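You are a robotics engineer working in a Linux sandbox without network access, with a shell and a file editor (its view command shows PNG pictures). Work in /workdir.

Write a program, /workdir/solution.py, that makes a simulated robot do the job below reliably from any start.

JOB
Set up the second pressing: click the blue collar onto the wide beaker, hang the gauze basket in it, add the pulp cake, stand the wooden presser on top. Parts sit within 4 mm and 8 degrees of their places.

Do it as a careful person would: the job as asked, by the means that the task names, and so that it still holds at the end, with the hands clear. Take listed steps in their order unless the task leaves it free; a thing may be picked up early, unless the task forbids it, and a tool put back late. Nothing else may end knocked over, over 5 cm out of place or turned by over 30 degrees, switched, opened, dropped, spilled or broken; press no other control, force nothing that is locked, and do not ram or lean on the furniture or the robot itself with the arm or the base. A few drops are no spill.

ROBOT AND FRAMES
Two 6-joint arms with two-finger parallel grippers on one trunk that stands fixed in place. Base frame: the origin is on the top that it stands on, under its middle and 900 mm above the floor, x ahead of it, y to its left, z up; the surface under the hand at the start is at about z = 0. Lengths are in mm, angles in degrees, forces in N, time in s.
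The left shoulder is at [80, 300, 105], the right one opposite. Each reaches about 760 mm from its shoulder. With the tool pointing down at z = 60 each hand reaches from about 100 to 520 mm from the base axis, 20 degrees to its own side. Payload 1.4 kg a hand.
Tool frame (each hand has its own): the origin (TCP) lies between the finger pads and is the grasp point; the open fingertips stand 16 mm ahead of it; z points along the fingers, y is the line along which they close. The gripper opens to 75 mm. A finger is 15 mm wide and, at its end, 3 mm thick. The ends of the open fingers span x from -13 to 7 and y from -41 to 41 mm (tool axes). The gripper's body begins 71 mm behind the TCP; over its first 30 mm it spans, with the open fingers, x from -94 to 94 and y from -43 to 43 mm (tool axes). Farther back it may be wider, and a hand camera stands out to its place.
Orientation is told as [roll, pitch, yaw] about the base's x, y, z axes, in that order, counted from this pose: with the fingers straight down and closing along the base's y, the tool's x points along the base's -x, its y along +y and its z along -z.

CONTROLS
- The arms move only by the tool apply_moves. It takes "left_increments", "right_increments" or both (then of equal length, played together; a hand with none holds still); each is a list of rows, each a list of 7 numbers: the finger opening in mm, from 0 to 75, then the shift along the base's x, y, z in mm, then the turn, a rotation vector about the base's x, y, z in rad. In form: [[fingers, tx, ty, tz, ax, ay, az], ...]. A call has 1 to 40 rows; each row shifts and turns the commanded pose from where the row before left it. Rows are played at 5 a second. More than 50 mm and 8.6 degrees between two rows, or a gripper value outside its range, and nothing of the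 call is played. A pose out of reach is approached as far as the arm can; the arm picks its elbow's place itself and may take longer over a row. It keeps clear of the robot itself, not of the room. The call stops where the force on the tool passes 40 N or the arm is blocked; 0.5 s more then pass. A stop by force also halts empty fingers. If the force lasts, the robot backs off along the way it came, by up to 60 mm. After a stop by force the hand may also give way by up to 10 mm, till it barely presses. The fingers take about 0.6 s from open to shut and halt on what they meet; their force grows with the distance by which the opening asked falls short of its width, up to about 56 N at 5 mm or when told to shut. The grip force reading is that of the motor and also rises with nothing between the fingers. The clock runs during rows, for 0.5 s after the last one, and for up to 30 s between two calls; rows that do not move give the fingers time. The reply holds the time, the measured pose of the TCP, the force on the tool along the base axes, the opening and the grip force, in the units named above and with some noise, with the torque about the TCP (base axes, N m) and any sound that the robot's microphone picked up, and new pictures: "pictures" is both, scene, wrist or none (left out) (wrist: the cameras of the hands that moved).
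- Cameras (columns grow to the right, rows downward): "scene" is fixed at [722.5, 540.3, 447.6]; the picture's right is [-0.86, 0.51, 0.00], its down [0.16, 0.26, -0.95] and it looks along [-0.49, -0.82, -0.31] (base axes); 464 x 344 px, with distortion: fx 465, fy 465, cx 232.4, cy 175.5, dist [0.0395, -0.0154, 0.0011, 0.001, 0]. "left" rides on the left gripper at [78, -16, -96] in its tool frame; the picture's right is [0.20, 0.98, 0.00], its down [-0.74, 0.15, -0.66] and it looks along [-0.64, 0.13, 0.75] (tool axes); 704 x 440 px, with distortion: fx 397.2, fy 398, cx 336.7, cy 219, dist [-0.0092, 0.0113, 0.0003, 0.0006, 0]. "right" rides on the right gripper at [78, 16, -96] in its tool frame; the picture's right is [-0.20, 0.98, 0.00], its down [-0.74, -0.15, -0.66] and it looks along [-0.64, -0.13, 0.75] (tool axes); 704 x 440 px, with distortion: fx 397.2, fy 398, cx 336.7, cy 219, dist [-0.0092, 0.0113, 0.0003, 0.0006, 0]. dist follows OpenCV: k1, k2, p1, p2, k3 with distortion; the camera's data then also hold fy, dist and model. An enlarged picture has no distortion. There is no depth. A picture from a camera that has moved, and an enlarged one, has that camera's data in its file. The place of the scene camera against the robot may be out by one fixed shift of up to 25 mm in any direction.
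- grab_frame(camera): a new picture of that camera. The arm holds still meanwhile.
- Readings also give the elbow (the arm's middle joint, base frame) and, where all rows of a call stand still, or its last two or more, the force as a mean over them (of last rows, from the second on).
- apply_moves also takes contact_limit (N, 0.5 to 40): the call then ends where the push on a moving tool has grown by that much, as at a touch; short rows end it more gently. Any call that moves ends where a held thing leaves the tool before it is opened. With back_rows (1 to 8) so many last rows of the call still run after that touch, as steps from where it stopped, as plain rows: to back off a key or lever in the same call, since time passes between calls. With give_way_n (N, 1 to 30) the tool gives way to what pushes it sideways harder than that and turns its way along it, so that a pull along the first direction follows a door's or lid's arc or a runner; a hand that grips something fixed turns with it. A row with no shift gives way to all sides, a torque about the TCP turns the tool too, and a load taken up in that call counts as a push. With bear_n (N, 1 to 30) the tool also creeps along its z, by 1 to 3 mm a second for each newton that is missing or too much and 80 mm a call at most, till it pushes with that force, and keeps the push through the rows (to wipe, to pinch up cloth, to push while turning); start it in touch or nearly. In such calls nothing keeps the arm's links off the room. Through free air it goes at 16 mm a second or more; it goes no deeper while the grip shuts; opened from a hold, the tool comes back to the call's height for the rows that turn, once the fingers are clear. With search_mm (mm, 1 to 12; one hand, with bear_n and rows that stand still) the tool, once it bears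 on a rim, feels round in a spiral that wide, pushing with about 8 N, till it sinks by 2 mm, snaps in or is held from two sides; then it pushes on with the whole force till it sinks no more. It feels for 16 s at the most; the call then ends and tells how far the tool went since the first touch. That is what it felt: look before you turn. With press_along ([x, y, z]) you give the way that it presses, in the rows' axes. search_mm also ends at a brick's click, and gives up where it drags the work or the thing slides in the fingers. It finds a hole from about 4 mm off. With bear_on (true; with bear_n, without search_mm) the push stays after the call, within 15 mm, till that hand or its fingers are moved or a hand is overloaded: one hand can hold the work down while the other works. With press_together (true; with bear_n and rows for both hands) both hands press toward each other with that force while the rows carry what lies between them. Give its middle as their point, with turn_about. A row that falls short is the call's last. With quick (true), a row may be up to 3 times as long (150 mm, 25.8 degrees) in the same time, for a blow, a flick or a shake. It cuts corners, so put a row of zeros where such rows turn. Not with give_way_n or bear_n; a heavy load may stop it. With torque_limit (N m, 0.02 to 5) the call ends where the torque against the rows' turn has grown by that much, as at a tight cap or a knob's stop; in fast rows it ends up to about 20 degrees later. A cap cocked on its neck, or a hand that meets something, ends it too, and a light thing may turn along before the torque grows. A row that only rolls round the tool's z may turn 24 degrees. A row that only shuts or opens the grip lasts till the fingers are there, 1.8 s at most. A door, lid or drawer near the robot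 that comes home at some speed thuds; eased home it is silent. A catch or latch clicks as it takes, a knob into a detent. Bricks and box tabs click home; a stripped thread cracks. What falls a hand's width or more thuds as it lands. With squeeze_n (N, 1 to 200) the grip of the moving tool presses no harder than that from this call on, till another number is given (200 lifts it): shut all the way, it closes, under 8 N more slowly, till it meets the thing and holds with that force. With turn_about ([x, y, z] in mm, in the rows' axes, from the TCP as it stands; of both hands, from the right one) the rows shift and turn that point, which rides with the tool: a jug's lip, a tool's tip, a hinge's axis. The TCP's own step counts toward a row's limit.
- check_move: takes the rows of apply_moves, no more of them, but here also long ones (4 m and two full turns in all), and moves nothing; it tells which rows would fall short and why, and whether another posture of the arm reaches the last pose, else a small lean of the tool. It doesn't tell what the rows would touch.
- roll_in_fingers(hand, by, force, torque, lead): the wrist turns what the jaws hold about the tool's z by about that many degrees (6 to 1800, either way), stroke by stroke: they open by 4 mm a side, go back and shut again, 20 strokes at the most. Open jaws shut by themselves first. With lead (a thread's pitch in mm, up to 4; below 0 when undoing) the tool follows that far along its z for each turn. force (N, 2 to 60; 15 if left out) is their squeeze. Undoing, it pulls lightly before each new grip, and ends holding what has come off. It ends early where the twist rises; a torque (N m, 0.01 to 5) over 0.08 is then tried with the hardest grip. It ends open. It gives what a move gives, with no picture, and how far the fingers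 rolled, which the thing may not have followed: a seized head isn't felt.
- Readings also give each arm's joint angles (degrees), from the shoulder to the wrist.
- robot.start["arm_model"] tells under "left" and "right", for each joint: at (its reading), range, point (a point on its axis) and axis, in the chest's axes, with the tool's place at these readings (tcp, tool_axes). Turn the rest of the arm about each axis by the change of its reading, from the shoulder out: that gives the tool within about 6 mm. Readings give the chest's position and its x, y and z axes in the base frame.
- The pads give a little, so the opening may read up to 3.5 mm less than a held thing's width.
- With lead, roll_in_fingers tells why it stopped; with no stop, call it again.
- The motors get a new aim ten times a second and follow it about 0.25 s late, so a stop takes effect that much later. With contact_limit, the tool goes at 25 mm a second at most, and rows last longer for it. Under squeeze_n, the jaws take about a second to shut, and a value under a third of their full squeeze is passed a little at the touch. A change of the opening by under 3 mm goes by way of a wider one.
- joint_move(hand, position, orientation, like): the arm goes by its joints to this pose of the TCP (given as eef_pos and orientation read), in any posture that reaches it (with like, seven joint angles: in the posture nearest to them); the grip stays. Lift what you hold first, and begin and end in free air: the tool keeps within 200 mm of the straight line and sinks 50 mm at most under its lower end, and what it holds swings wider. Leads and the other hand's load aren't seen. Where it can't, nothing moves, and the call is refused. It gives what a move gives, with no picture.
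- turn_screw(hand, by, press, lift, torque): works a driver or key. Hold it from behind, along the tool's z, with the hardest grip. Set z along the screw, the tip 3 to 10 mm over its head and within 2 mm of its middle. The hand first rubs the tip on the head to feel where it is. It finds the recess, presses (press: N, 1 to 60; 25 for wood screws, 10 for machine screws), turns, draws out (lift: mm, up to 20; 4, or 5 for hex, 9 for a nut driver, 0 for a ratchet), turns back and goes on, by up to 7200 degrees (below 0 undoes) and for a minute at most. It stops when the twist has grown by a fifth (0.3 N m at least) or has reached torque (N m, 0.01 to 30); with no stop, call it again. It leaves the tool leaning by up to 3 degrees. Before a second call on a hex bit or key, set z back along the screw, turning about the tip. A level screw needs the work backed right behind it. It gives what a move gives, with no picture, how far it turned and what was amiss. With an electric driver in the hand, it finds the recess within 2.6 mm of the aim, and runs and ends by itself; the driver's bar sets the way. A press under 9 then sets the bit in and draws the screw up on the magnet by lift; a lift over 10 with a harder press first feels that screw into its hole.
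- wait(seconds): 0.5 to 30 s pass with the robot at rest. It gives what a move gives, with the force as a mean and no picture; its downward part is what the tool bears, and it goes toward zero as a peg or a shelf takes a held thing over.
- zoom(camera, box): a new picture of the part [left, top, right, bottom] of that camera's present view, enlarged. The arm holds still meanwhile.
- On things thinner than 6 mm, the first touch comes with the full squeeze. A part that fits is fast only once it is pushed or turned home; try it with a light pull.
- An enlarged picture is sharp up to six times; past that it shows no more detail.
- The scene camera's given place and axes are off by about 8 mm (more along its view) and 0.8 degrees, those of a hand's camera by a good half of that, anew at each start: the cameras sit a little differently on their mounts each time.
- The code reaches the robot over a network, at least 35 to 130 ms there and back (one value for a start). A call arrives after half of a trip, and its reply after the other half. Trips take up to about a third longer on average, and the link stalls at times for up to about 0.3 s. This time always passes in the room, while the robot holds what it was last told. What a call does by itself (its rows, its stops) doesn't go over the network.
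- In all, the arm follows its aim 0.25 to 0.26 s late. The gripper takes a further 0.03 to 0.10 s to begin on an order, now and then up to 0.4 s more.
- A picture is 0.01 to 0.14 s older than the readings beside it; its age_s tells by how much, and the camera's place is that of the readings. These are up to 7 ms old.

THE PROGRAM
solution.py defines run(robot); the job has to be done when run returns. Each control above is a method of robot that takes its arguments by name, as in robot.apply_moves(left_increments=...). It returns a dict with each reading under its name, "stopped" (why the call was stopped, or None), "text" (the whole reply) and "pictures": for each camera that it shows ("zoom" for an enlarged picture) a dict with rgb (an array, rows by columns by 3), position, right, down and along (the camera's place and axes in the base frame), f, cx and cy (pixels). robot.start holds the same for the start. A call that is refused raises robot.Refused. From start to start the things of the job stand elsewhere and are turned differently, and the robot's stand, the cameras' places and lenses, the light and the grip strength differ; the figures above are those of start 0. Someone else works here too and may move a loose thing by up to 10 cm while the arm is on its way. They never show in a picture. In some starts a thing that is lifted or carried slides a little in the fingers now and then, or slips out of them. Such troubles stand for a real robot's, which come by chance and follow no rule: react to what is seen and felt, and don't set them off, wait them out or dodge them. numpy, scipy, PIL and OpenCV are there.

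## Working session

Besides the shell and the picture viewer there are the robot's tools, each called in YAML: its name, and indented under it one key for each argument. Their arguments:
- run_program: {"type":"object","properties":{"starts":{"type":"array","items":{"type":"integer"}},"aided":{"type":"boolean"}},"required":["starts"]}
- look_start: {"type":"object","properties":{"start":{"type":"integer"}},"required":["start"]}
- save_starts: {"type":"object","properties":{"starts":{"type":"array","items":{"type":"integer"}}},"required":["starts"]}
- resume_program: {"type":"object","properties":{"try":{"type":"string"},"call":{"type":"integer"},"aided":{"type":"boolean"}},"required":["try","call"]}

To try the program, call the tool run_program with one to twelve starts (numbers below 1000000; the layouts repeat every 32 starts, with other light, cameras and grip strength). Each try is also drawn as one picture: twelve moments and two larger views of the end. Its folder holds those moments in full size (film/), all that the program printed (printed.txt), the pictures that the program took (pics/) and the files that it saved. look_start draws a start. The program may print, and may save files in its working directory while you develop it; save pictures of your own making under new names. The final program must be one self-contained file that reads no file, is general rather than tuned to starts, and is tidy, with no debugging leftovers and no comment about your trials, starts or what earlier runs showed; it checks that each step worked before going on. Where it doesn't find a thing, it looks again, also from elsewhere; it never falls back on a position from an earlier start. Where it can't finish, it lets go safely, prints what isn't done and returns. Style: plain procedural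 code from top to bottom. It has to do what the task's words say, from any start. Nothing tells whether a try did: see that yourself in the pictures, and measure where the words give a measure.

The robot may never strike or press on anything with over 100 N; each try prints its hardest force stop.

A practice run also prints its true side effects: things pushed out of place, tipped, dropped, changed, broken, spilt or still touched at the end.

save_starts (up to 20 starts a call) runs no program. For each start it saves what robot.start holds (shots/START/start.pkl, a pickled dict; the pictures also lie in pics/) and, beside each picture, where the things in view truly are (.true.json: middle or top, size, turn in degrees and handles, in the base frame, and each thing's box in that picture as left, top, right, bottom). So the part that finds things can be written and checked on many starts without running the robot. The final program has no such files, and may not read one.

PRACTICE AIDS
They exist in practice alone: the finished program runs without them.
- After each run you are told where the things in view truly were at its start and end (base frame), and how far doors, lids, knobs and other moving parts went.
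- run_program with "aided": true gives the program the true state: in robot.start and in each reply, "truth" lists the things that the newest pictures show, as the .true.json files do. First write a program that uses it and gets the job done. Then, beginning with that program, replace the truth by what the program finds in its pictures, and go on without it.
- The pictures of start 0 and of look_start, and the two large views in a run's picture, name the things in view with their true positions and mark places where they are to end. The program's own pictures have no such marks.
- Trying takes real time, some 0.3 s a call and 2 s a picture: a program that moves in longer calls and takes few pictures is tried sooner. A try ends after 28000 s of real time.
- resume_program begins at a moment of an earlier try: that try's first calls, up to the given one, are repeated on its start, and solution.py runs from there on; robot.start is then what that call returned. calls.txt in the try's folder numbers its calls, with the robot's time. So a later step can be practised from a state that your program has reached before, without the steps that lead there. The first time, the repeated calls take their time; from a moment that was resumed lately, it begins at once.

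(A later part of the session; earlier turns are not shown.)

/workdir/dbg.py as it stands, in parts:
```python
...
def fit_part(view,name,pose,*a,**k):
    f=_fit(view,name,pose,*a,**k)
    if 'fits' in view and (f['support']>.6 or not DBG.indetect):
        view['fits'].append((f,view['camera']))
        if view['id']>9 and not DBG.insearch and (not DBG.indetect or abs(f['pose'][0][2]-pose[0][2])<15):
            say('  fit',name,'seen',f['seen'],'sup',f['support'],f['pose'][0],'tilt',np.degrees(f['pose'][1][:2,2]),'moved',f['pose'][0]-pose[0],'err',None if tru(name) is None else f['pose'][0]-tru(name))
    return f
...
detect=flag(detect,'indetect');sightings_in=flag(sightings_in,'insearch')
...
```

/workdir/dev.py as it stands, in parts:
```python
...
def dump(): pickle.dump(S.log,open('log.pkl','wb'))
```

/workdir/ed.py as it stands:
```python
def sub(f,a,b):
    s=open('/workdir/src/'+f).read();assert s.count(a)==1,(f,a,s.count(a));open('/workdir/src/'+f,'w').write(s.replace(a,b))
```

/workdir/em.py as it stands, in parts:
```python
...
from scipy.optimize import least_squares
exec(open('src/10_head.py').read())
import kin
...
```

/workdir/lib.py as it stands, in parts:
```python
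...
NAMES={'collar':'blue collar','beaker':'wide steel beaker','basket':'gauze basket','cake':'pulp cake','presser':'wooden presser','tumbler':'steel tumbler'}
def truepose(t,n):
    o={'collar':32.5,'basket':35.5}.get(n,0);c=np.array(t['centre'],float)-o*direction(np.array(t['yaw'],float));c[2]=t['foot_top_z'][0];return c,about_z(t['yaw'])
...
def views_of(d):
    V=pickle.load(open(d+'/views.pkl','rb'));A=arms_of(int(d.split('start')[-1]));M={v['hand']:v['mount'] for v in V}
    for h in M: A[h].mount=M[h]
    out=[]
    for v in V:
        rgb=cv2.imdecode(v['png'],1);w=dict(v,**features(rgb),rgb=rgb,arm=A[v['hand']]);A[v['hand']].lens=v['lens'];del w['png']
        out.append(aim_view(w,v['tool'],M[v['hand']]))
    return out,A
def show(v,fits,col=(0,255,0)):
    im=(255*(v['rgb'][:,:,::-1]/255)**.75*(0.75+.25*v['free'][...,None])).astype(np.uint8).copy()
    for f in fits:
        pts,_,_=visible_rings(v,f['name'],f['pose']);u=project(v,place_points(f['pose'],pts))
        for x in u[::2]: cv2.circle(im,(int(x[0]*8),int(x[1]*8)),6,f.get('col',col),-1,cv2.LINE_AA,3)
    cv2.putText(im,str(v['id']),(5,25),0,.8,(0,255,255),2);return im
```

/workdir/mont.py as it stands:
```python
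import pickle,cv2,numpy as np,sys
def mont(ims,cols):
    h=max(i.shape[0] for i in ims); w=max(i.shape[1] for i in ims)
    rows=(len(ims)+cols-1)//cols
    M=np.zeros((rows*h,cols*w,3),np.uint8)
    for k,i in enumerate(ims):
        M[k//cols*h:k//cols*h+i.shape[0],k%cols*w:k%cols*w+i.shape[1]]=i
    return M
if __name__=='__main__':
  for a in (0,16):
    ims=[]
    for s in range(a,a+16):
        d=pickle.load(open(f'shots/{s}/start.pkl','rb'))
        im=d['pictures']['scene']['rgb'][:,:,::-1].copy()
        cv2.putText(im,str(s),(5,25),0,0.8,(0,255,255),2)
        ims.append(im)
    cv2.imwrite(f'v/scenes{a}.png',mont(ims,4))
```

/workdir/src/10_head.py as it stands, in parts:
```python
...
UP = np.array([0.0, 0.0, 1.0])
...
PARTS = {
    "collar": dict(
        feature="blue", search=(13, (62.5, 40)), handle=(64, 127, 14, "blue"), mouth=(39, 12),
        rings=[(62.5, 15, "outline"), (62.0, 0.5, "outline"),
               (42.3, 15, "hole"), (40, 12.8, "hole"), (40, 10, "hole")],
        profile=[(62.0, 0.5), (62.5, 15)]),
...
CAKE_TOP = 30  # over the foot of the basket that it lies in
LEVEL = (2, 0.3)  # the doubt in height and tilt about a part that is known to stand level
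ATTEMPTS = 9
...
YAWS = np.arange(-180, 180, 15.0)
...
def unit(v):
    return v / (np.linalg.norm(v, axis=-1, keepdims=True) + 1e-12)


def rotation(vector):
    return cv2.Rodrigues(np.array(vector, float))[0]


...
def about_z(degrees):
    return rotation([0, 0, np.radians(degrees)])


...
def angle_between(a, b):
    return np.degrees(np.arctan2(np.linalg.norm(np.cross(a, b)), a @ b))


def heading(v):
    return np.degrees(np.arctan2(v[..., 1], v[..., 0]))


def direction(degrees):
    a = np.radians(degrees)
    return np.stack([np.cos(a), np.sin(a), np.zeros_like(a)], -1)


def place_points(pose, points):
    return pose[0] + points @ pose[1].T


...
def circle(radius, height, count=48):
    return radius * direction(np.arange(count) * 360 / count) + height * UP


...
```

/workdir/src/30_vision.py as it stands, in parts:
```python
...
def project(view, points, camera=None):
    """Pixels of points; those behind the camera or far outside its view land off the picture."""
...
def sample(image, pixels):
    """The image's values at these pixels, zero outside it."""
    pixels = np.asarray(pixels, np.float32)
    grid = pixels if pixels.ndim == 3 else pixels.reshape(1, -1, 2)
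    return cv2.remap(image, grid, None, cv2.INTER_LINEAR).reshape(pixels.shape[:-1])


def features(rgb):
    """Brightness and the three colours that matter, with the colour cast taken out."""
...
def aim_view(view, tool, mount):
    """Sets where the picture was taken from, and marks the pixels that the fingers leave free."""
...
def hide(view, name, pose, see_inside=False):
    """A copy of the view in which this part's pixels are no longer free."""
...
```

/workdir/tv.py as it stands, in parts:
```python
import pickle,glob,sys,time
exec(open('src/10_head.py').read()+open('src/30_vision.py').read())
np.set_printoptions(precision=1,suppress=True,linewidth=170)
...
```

```bash
cd /workdir && cat > t6.py <<'EOF'
from lib import *
R=[]
for d in sorted(sum([glob.glob('runs/%s_*'%r) for r in ('030','034','035','036')],[])):
    V0=pickle.load(open(d+'/views.pkl','rb'))
    keep=[v for v in V0 if not v['load'] and v['opening']<2 and any(f['name']=='cake' and f['pose'][0][2]>35 for f in v['fits']) and any(f['name']=='basket' and f['pose'][0][2]>35 for f in v['fits'])]
    for v in keep:
        v=dict(v,run=d[5:]);v['mount']={w['hand']:w['mount'] for w in V0}[v['hand']];R.append(v)
pickle.dump(R,open('seat.pkl','wb'));print(len(R))
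EOF
python3 t6.py; cat > t7.py <<'EOF'
from lib import *
def load():
    for v in pickle.load(open('seat.pkl','rb')):
        rgb=cv2.imdecode(v['png'],1);w=dict(v,**features(rgb),rgb=rgb);yield aim_view(w,v['tool'],v['mount'])
if __name__=='__main__':
    rows=[];ims=[]
    for v in load():
        T={n:truepose(v['truth'][NAMES[n]],n) for n in('beaker','collar','basket','cake')}
        b=[f for f in v['fits'] if f['name']=='basket'][-1];b=(b['pose'][0],b['pose'][1]@about_z(heading(T['basket'][1][:,0])-heading(b['pose'][1][:,0])))
        w=hide(v,'basket',b,see_inside=True);seat=b[0]+4*UP
        k=detect(w,'cake',seat,25,(.3,.3))
        if not k: print('no',v['run']);continue
        k=k[0]
        c=fit_part(hide(v,'basket',b),'collar',(b[0]+25*UP,T['collar'][1]),(2,.3),5)
        ray=unit(seat-v['camera'][0]);h=heading(ray);M=about_z(-h)
        ek=k['pose'][0]-seat-(T['cake'][0]-T['basket'][0]);eb=b[0]-c['pose'][0]-(T['basket'][0]-T['beaker'][0]);ekc=k['pose'][0]-c['pose'][0]-(T['cake'][0]-T['beaker'][0])
        rows.append(np.r_[angle_between(ray,-UP),h,np.linalg.norm(seat-v['camera'][0]),ek[:2],(M@ek)[:2],(T['cake'][1].T@ek)[:2],(T['basket'][1].T@ek)[:2],eb[:2],(M@eb)[:2],(T['basket'][1].T@eb)[:2],ekc[:2],(M@ekc)[:2],(T['cake'][1].T@ekc)[:2],c['support'],c['seen'],c['pose'][0][2]-b[0][2],k['seen']])
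        u=project(v,seat+26*UP).astype(int);im=cv2.copyMakeBorder(show(v,[k,c]),200,200,200,200,0)[u[1]+100:u[1]+300,u[0]+100:u[0]+300];ims.append(im)
    R=np.array(rows);np.save('t7.npy',R)
    for nm,sl in dict(geom=slice(0,3),cake_base=slice(3,5),cake_ray=slice(5,7),cake_own=slice(7,9),cake_basketframe=slice(9,11),bas_base=slice(11,13),bas_ray=slice(13,15),bas_own=slice(15,17),kc_base=slice(17,19),kc_ray=slice(19,21),kc_own=slice(21,23),rest=slice(23,27)).items():
        print(nm,np.round(R[:,sl].mean(0),2).tolist(),np.round(R[:,sl].std(0),2).tolist())
    from mont import mont
    cv2.imwrite('v/a.png',mont(ims[::3][:21],7))
EOF
python3 t7.py
```

```text
71
geom [14.27, 0.26, 251.63] [8.95, 71.93, 32.41]
cake_base [0.12, 0.21] [1.08, 0.98]
cake_ray [0.94, 0.17] [0.89, 0.69]
cake_own [-0.41, -0.13] [0.95, 1.05]
cake_basketframe [-0.22, -0.13] [1.08, 0.98]
bas_base [0.27, -0.13] [0.39, 0.36]
bas_ray [0.1, -0.12] [0.48, 0.36]
bas_own [0.02, 0.24] [0.42, 0.38]
kc_base [0.39, 0.08] [1.02, 0.92]
kc_ray [1.04, 0.06] [0.81, 0.55]
kc_own [-0.33, 0.11] [1.02, 0.94]
rest [0.95, 0.39, 26.87, 0.86] [0.03, 0.07, 0.5, 0.17]
```

View /workdir/v/a.png

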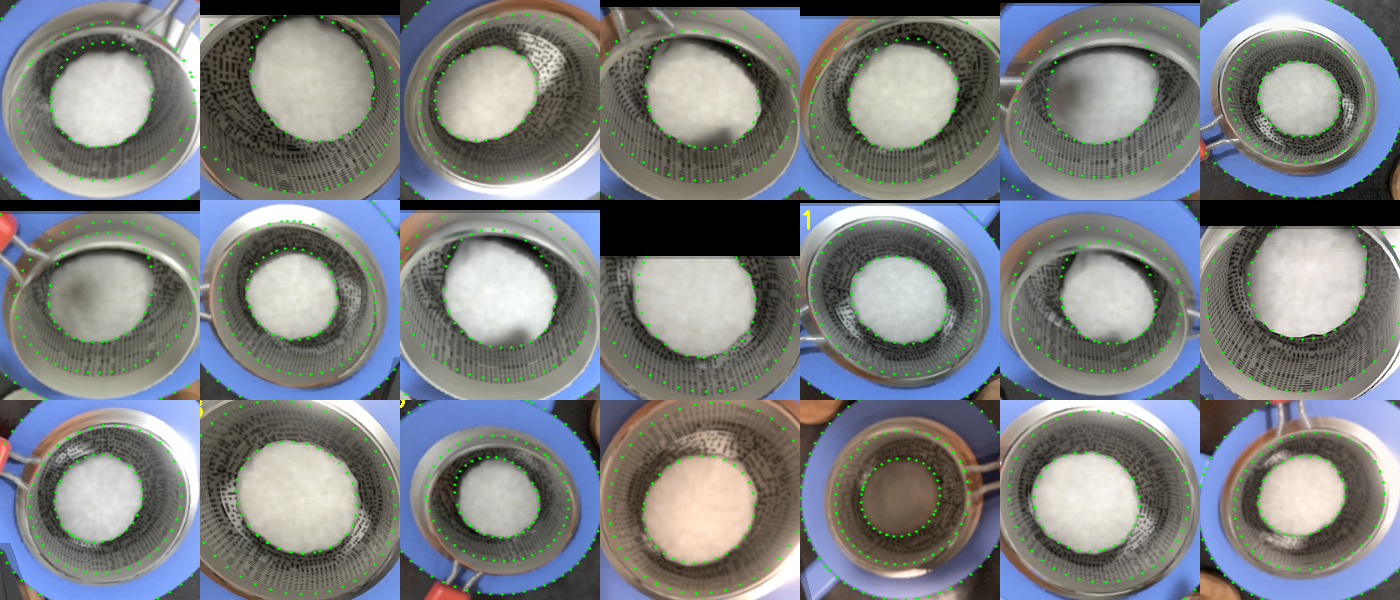

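```bash
cd /workdir && cat > t8.py <<'EOF'
from t7 import *
import lib
D=[]
for v in load():
    T={n:truepose(v['truth'][NAMES[n]],n) for n in('beaker','collar','basket','cake')}
    b=[f for f in v['fits'] if f['name']=='basket'][-1];b=(b['pose'][0],b['pose'][1]@about_z(heading(T['basket'][1][:,0])-heading(b['pose'][1][:,0])))
    w=hide(v,'basket',b,see_inside=True);seat=b[0]+4*UP
    k=detect(w,'cake',seat,25,(.3,.3))[0];c=fit_part(hide(v,'basket',b),'collar',(b[0]+25*UP,T['collar'][1]),(2,.3),5)
    D.append(({q:w[q] for q in('pulp','free','camera','lens')},T,seat,k['pose'],c['pose'][0],v['run']))
def test(tag,rings,prof=None):
    PARTS['cake']['rings']=[(r,z,'outline') for r,z in rings];PARTS['cake']['profile']=sorted(rings,key=lambda x:x[1]) if len(rings)>1 else rings*2
    E=[]
    for w,T,seat,k,c,run in D:
        f=fit_part(w,'cake',k,(.3,.3));ray=unit(seat-w['camera'][0]);M=about_z(-heading(ray))
        e=f['pose'][0]-c-(T['cake'][0]-T['beaker'][0]);E.append(np.r_[(M@e)[:2],angle_between(ray,-UP),f['support'],f['seen'],(T['cake'][1].T@e)[:2]])
    E=np.array(E);n=np.hypot(E[:,0],E[:,1])
    print(tag,rings,'mean',np.round(E[:,:2].mean(0),2).tolist(),'sd',np.round(E[:,:2].std(0),2).tolist(),'rms %.2f max %.1f sup %.2f'%(np.sqrt((n**2).mean()),n.max(),E[:,3].mean()),'slope',np.round(np.polyfit(E[:,2],E[:,0],1),2).tolist(),'own',np.round(E[:,5:].mean(0),2).tolist())
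    return E
E=test('now',[(23.5,25),(24.3,21),(24.3,2)])
for lo,hi in((0,7),(7,14),(14,21),(21,50)):
    m=(E[:,2]>=lo)&(E[:,2]<hi);print(lo,hi,m.sum(),np.round(E[m,:2].mean(0),2).tolist(),np.round(E[m,:2].std(0),2).tolist(),E[m,4].mean())
test('',[(23.5,27),(24.3,23),(24.3,4)])
test('',[(23.5,29),(24.3,25),(24.3,6)])
test('',[(24.3,27),(25,23),(25,4)])
test('',[(24.3,25),(25,21),(25,2)])
test('',[(24.3,27),(25,23),(25,12)])
test('',[(23.5,27),(24.3,23),(24.3,12)])
test('',[(24.3,26),(24.3,20)])
test('',[(25,26),(25,14)])
test('',[(25,28),(24,8)])
EOF
python3 t8.py
```

```text
now [(23.5, 25), (24.3, 21), (24.3, 2)] mean [1.03, 0.06] sd [0.81, 0.56] rms 1.43 max 2.8 sup 0.79 slope [0.05, 0.37] own [-0.32, 0.1]
0 7 17 [0.25, 0.09] [0.57, 0.52] 0.9736611062335382
7 14 20 [1.0, 0.11] [0.56, 0.61] 0.9464363087892501
14 21 11 [1.41, -0.0] [0.5, 0.5] 0.9192625556261921
21 50 23 [1.45, 0.02] [0.84, 0.56] 0.6648702368364924
 [(23.5, 27), (24.3, 23), (24.3, 4)] mean [0.28, 0.05] sd [0.7, 0.52] rms 0.91 max 2.8 sup 0.82 slope [-0.01, 0.43] own [-0.19, -0.2]
 [(23.5, 29), (24.3, 25), (24.3, 6)] mean [-0.43, 0.05] sd [0.99, 0.52] rms 1.20 max 4.4 sup 0.82 slope [-0.07, 0.54] own [-0.02, -0.51]
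 [(24.3, 27), (25, 23), (25, 4)] mean [-0.41, 0.06] sd [0.94, 0.68] rms 1.24 max 4.0 sup 0.77 slope [-0.05, 0.26] own [-0.3, -0.48]
 [(24.3, 25), (25, 21), (25, 2)] mean [0.37, 0.05] sd [0.76, 0.6] rms 1.04 max 2.8 sup 0.80 slope [0.01, 0.19] own [-0.41, -0.1]
 [(24.3, 27), (25, 23), (25, 12)] mean [-0.28, 0.08] sd [0.9, 0.67] rms 1.16 max 2.3 sup 0.75 slope [-0.03, 0.2] own [-0.29, -0.39]
 [(23.5, 27), (24.3, 23), (24.3, 12)] mean [0.27, 0.04] sd [0.69, 0.54] rms 0.92 max 2.7 sup 0.81 slope [-0.01, 0.44] own [-0.19, -0.2]
 [(24.3, 26), (24.3, 20)] mean [-0.16, 0.03] sd [0.7, 0.56] rms 0.91 max 3.3 sup 0.81 slope [-0.01, 0.0] own [-0.2, -0.29]
 [(25, 26), (25, 14)] mean [-0.23, 0.24] sd [1.19, 0.9] rms 1.53 max 3.2 sup 0.68 slope [-0.04, 0.34] own [-0.26, -0.66]
 [(25, 28), (24, 8)] mean [-0.15, 0.19] sd [1.78, 1.01] rms 2.06 max 4.2 sup 0.61 slope [-0.09, 1.17] own [0.1, -0.65]
```

```bash
cd /workdir && cat > t9.py <<'EOF'
import glob,re,sys,numpy as np
np.set_printoptions(precision=1,suppress=True,linewidth=200)
def vec(s): return np.array([float(x) for x in re.findall(r'-?\d+\.?\d*',s)])
for d in sorted(sum([glob.glob('runs/%s_*'%r) for r in sys.argv[1:]],[])):
    L=open(d+'/printed.txt').read().splitlines();M=[];pend=None
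    for l in L:
        if '> in_place cake' in l: M=[]
        if 'SEAT cake [' in l:
            M.append(vec(l.split('true')[0])[:2]);t=vec(l.split('true')[1])[:2]
            if pend is not None:
                m,t0,pl,rx=pend;u=-m/np.linalg.norm(m);mv=t-t0;print(d[5:],'meas',m,'true',t0,'->',t,'asked %.1f moved %.1f side %.1f'%(np.linalg.norm(m),mv@u,mv@[-u[1],u[0]]),'dir %.0f'%np.degrees(np.arctan2(u[1],u[0])),pl,rx);pend=None
        if '> nudge' in l: pend=[np.median(M,0),t,'','']
        if pend and re.match(r'\s*plan ',l): pend[2]=' '.join(l.split()[1:2])+' y'+l.split(' y ')[1].split()[0]
        if pend and 'relax' in l: pend[3]=' '.join(l.split())
EOF
python3 t9.py 031 032 033 034 035 036
```

```text
034_start193 meas [0.6 5.1] true [0.2 4.8] -> [ 0.2 -1.2] asked 5.1 moved 6.0 side 0.7 dir -97 left y30.0 relax [-2.5 -9.2 -7. ] F [-1.0, 6.1, 1.5]
034_start200 meas [2.7 1.9] true [2.  1.8] -> [-1.  -2.2] asked 3.3 moved 4.8 side 1.5 dir -145 left y30.0 relax [-0.8 4.9 -4.7] F [2.5, -3.9, 3.4]
034_start202 meas [-3.6 -1.6] true [-4.  -0.9] -> [ 2.  -0.9] asked 3.9 moved 5.5 side -2.4 dir 23 left y30.0 relax [-0. 13.6 -1.2] F [0.1, -5.1, 3.5]
035_start217 meas [1.6 6.2] true [0.4 5.6] -> [-1.6 -1.4] asked 6.4 moved 7.3 side -0.2 dir -105 left y30.0 relax [-3.6 -7.3 -8.7] F [-1.2, 5.1, 1.8]
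035_start219 meas [ 0.5 -6.1] true [ 1.4 -7.4] -> [ 2.4 -2.4] asked 6.1 moved 4.9 side -1.4 dir 95 left y30.0 relax [-8.4 9.6 -6.1] F [2.5, -3.8, 2.7]
035_start219 meas [ 2.6 -1.3] true [ 2.4 -2.4] -> [-1.6 -1.4] asked 3.0 moved 4.0 side 0.9 dir 154 left y30.0 relax [-9.8 5.6 -4.9] F [3.2, -3.4, 2.5]
035_start223 meas [-2.2 -3.8] true [-1.8 -3.4] -> [ 0.2 -0.4] asked 4.3 moved 3.6 side -0.2 dir 60 right y45.0 relax [ 7. 14.2 -2.2] F [-2.9, -4.3, 3.7]
036_start224 meas [1.7 4.3] true [1.6 3.3] -> [1.6 0.3] asked 4.6 moved 2.8 side 1.1 dir -112 right y-165.0 relax [-9.3 -3. -8. ] F [1.9, 2.1, 4.1]
036_start225 meas [ 0.8 -5.5] true [ 0.9 -6.6] -> [-0.1 -3.6] asked 5.6 moved 3.1 side 0.6 dir 98 left y30.0 relax [-6.8 16.3 -6.8] F [2.9, -4.1, 2.8]
```

```bash
cd /workdir && cat > t10.py <<'EOF'
from lib import *
V,A=views_of('runs/036_start226');V={v['id']:v for v in V}
print(V[35]['truth']['gauze basket'])
from mont import mont
ims=[]
for i in(19,35,36,47,48):
    v=V[i];u=project(v,np.array([205,-180,35.])).astype(int)
    def crop(im): return cv2.resize(cv2.copyMakeBorder(im,300,300,300,300,0)[u[1]+190:u[1]+410,u[0]+190:u[0]+410],None,fx=1.4,fy=1.4)
    g=lambda a:cv2.cvtColor(np.clip(a*255,0,255).astype(np.uint8),cv2.COLOR_GRAY2BGR)
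    ims.append([crop(show(v,[])),crop(g(v['grain'])),crop(g(v['red']))])
cv2.imwrite('v/a.png',mont([r[k] for k in range(3) for r in ims],5))
EOF
python3 t10.py
```

```text
{'name': 'gauze basket', 'centre': [212.0, -196.0, 32.0], 'size': [165.0, 94.0, 59.0], 'yaw': -87.0, 'tilt': 77, 'foot_top_z': [-44.0, 109.0]}
```

View /workdir/v/a.png

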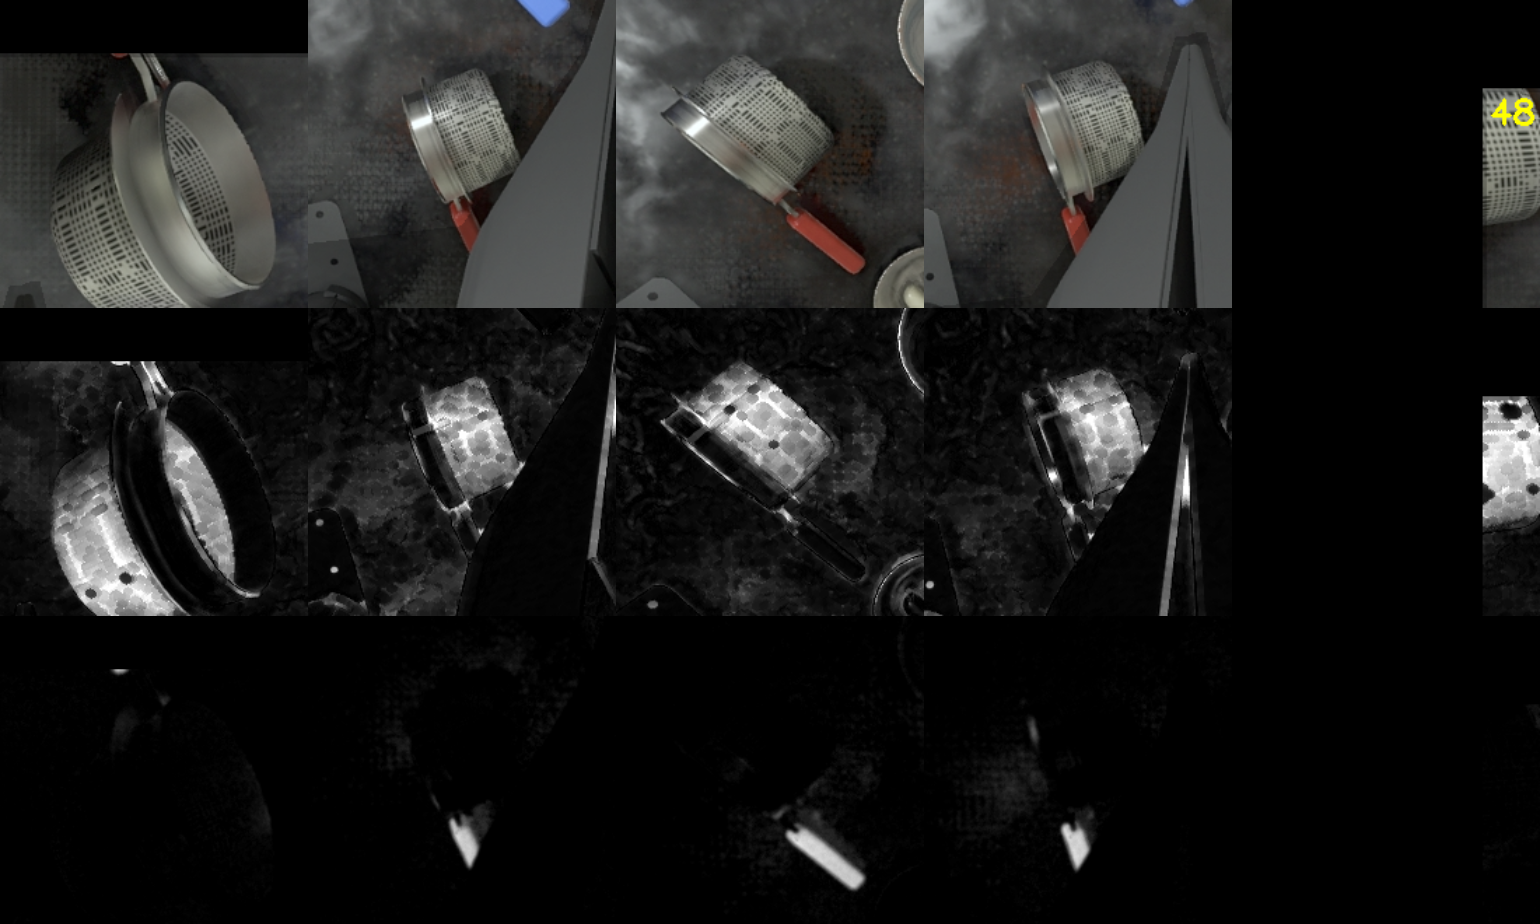

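```bash
cd /workdir && python3 - <<'EOF'
from ed import sub
s=open('src/30_vision.py').read().rstrip('\n')+'''


def tipped_pose(pivot, toward):
    """The pose of the basket on its side, with its foot's edge at `pivot` and its mouth facing `toward`."""
    axes = about_z(toward) @ rotation([0, np.radians(TIPPED), 0])
    return pivot - PARTS["basket"]["profile"][0][0] * axes[:, 0], axes


def match_tipped(view, guesses):
    """How well a picture shows the basket on its side, for each guess (x, y, toward, side of the handle); 2 at best."""
    def top_of_wall(*heights):
        return np.vstack([circle(38, height, 24)[8:17] for height in heights])

    def along_handle(radii, *heights):
        return np.array([radius * direction(HANDLE_ROLL) + height * UP for radius in radii for height in heights])

    beside_wall = [[0, y, z] for y in (-46, 46) for z in (8, 16, 24, 32)]
    marks = [("grain", 1, top_of_wall(5, 20, 37)), ("grain", -1, np.vstack([top_of_wall(-6, 50), beside_wall])),
             ("red", 1, along_handle(range(62, 115, 10), 49, 55)),
             ("red", -1, np.vstack([along_handle((50, 125), 49, 55), along_handle((65, 110), 41, 63)]))]
    x, y, toward, side = guesses.T[..., None]
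    score = 0
    for feature, sign, points in marks:
        ahead, across, height = place_points(tipped_pose(np.zeros(3), 0), points).T[..., None]
        pixels = project(view, np.stack([x, y, 0 * x], -1) + ahead * direction(toward)
                         + across * direction(toward + 90 * side) + height * UP)
        score = score + sign * (np.clip(sample(view[feature], pixels) / 0.6, 0, 1) * sample(view["free"], pixels)).mean(1)
    return score


def spot_tipped(view):
    """The best match of the basket on its side, tried from everything red: its score, pivot and heading."""
    ahead, across, height = place_points(tipped_pose(np.zeros(3), 0), 87 * direction(HANDLE_ROLL) + 52 * UP)
    ticks = np.arange(-380, 380, 5.0)
    grid = np.stack(np.meshgrid(ticks + view["camera"][0][0], ticks + view["camera"][0][1], height), -1)[:, :, 0]
    pixels = project(view, grid)
    reds = grid[sample(view["red"], pixels) * sample(view["free"], pixels) > 0.5]
    guesses = np.array([[*(red - ahead * direction(toward) - across * direction(toward + 90 * side))[:2], toward, side]
                        for red in reds[::1 + len(reds) // 150] for toward in YAWS for side in (1, -1)] + [[0, 0, 0, 1]])
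    random = np.random.default_rng(0)
    for spread in (5, 3, 1.5, 0.7):
        best = guesses[np.argsort(-match_tipped(view, guesses))[:20]]
        guesses = np.vstack([best, best.repeat(100, 0) + random.normal(size=(100 * len(best), 4)) * [spread, spread, spread, 0]])
    return match_tipped(view, best[:1])[0], np.r_[best[0, :2], 0], best[0, 2]


'''
open('src/30_vision.py','w').write(s)
sub('10_head.py','LEVEL = (2','TIPPED, HANDLE_ROLL = 77, 70.5  # the basket on its side: its tilt, and its handle\'s turn from straight down\nLEVEL = (2')
EOF
cat > t11.py <<'EOF'
from lib import *
from mont import mont
V,A=views_of('runs/036_start226');ims=[]
for v in V:
    t=time.time();s,p,h=spot_tipped(v)
    if s>0.9: print(v['id'],round(s,2),p,round(h),round(time.time()-t,2),v['truth']['gauze basket']['tilt'],v['camera'][0])
    if s>1.1:
        P=tipped_pose(p,h);im=show(v,[])
        for r,z in((36,0),(47,43),(38.6,58)):
            for x in project(v,place_points(P,circle(r,z))): cv2.circle(im,(int(x[0]),int(x[1])),1,(0,255,0),-1)
        u=project(v,P[0]).astype(int);ims.append(cv2.copyMakeBorder(im,300,300,300,300,0)[u[1]+150:u[1]+450,u[0]+150:u[0]+450])
cv2.imwrite('v/a.png',mont(ims,5))
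EOF
python3 t11.py
```

```text
0 0.95 [477.7 215.    0. ] -175 0.23 0 [169.9 152.7 358.3]
1 1.01 [317.1  95.5   0. ] 79 0.1 0 [135.4  67.9 406.7]
2 0.93 [476.2 213.3   0. ] -89 0.2 0 [318.9  72.7 432.5]
3 0.94 [469.7 214.7   0. ] 170 0.33 0 [302.7 175.9 423.1]
6 1.01 [313.9  63.6   0. ] 109 0.1 0 [133.7 -68.  398.5]
7 1.28 [ 213.7 -135.2    0. ] -175 0.14 0 [320.9 -69.1 424.6]
8 1.06 [ 196.3 -128.1    0. ] -43 0.15 0 [ 301.3 -179.9  415.2]
9 0.97 [ 144.9 -311.7    0. ] 11 0.14 0 [ 297.2 -186.4  322.4]
10 1.0 [ 249.2 -341.2    0. ] 169 0.3 0 [117.6  44.7 255. ]
15 1.02 [508.   71.4   0. ] 147 0.3 0 [191.8 172.2 272.5]
17 1.08 [ 194.7 -132.7    0. ] -138 0.19 0 [ 120.5 -257.8  234.1]
23 0.93 [ 244.9 -337.9    0. ] -177 0.1 77 [123.9  93.9 235.7]
24 0.98 [ 240.2 -351.6    0. ] -184 0.12 77 [ 57.4  91.4 278. ]
26 0.95 [441.6  47.3   0. ] -11 0.23 77 [159.9 151.5 220. ]
27 0.99 [ 240.1 -347.6    0. ] -183 0.13 77 [ 60.5  86.1 300.9]
29 0.98 [ 238.4 -167.8    0. ] -173 0.1 77 [ 95.5  55.8 202. ]
30 0.97 [311.5  94.3   0. ] 81 0.11 77 [135.1  73.6 404.3]
31 0.95 [470.1 217.9   0. ] -87 0.18 77 [319.2  74.2 429.2]
32 0.96 [494.  227.2   0. ] 165 0.27 77 [305.5 177.  420.8]
34 0.94 [336.7  91.    0. ] 104 0.08 77 [119.  -65.2 408.5]
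35 1.03 [ 228.9 -153.2    0. ] -173 0.08 77 [310.  -64.1 429.9]
36 1.68 [ 229.6 -163.5    0. ] -174 0.11 77 [ 292.5 -176.8  429.9]
37 1.13 [ 225.5 -162.7    0. ] -170 0.11 77 [ 288.7 -187.2  332. ]
40 0.96 [480.4 203.5   0. ] -85 0.29 77 [257.2 134.  421.1]
41 0.99 [497.2 198.2   0. ] -81 0.2 77 [156.9  92.4 339.1]
42 1.04 [482.2  43.4   0. ] 156 0.17 77 [ 77.6 152.1 353.5]
43 0.96 [539.7  59.5   0. ] 65 0.19 77 [123.7 173.7 304.3]
47 0.93 [ 233.  -153.5    0. ] -174 0.07 77 [ 243.  -129.4  417.4]
49 1.3 [ 238.5 -168.8    0. ] -175 0.13 77 [  73.1 -137.3  355.4]
51 1.21 [ 230.6 -165.1    0. ] -175 0.12 77 [ 271.7 -432.   403.9]
```

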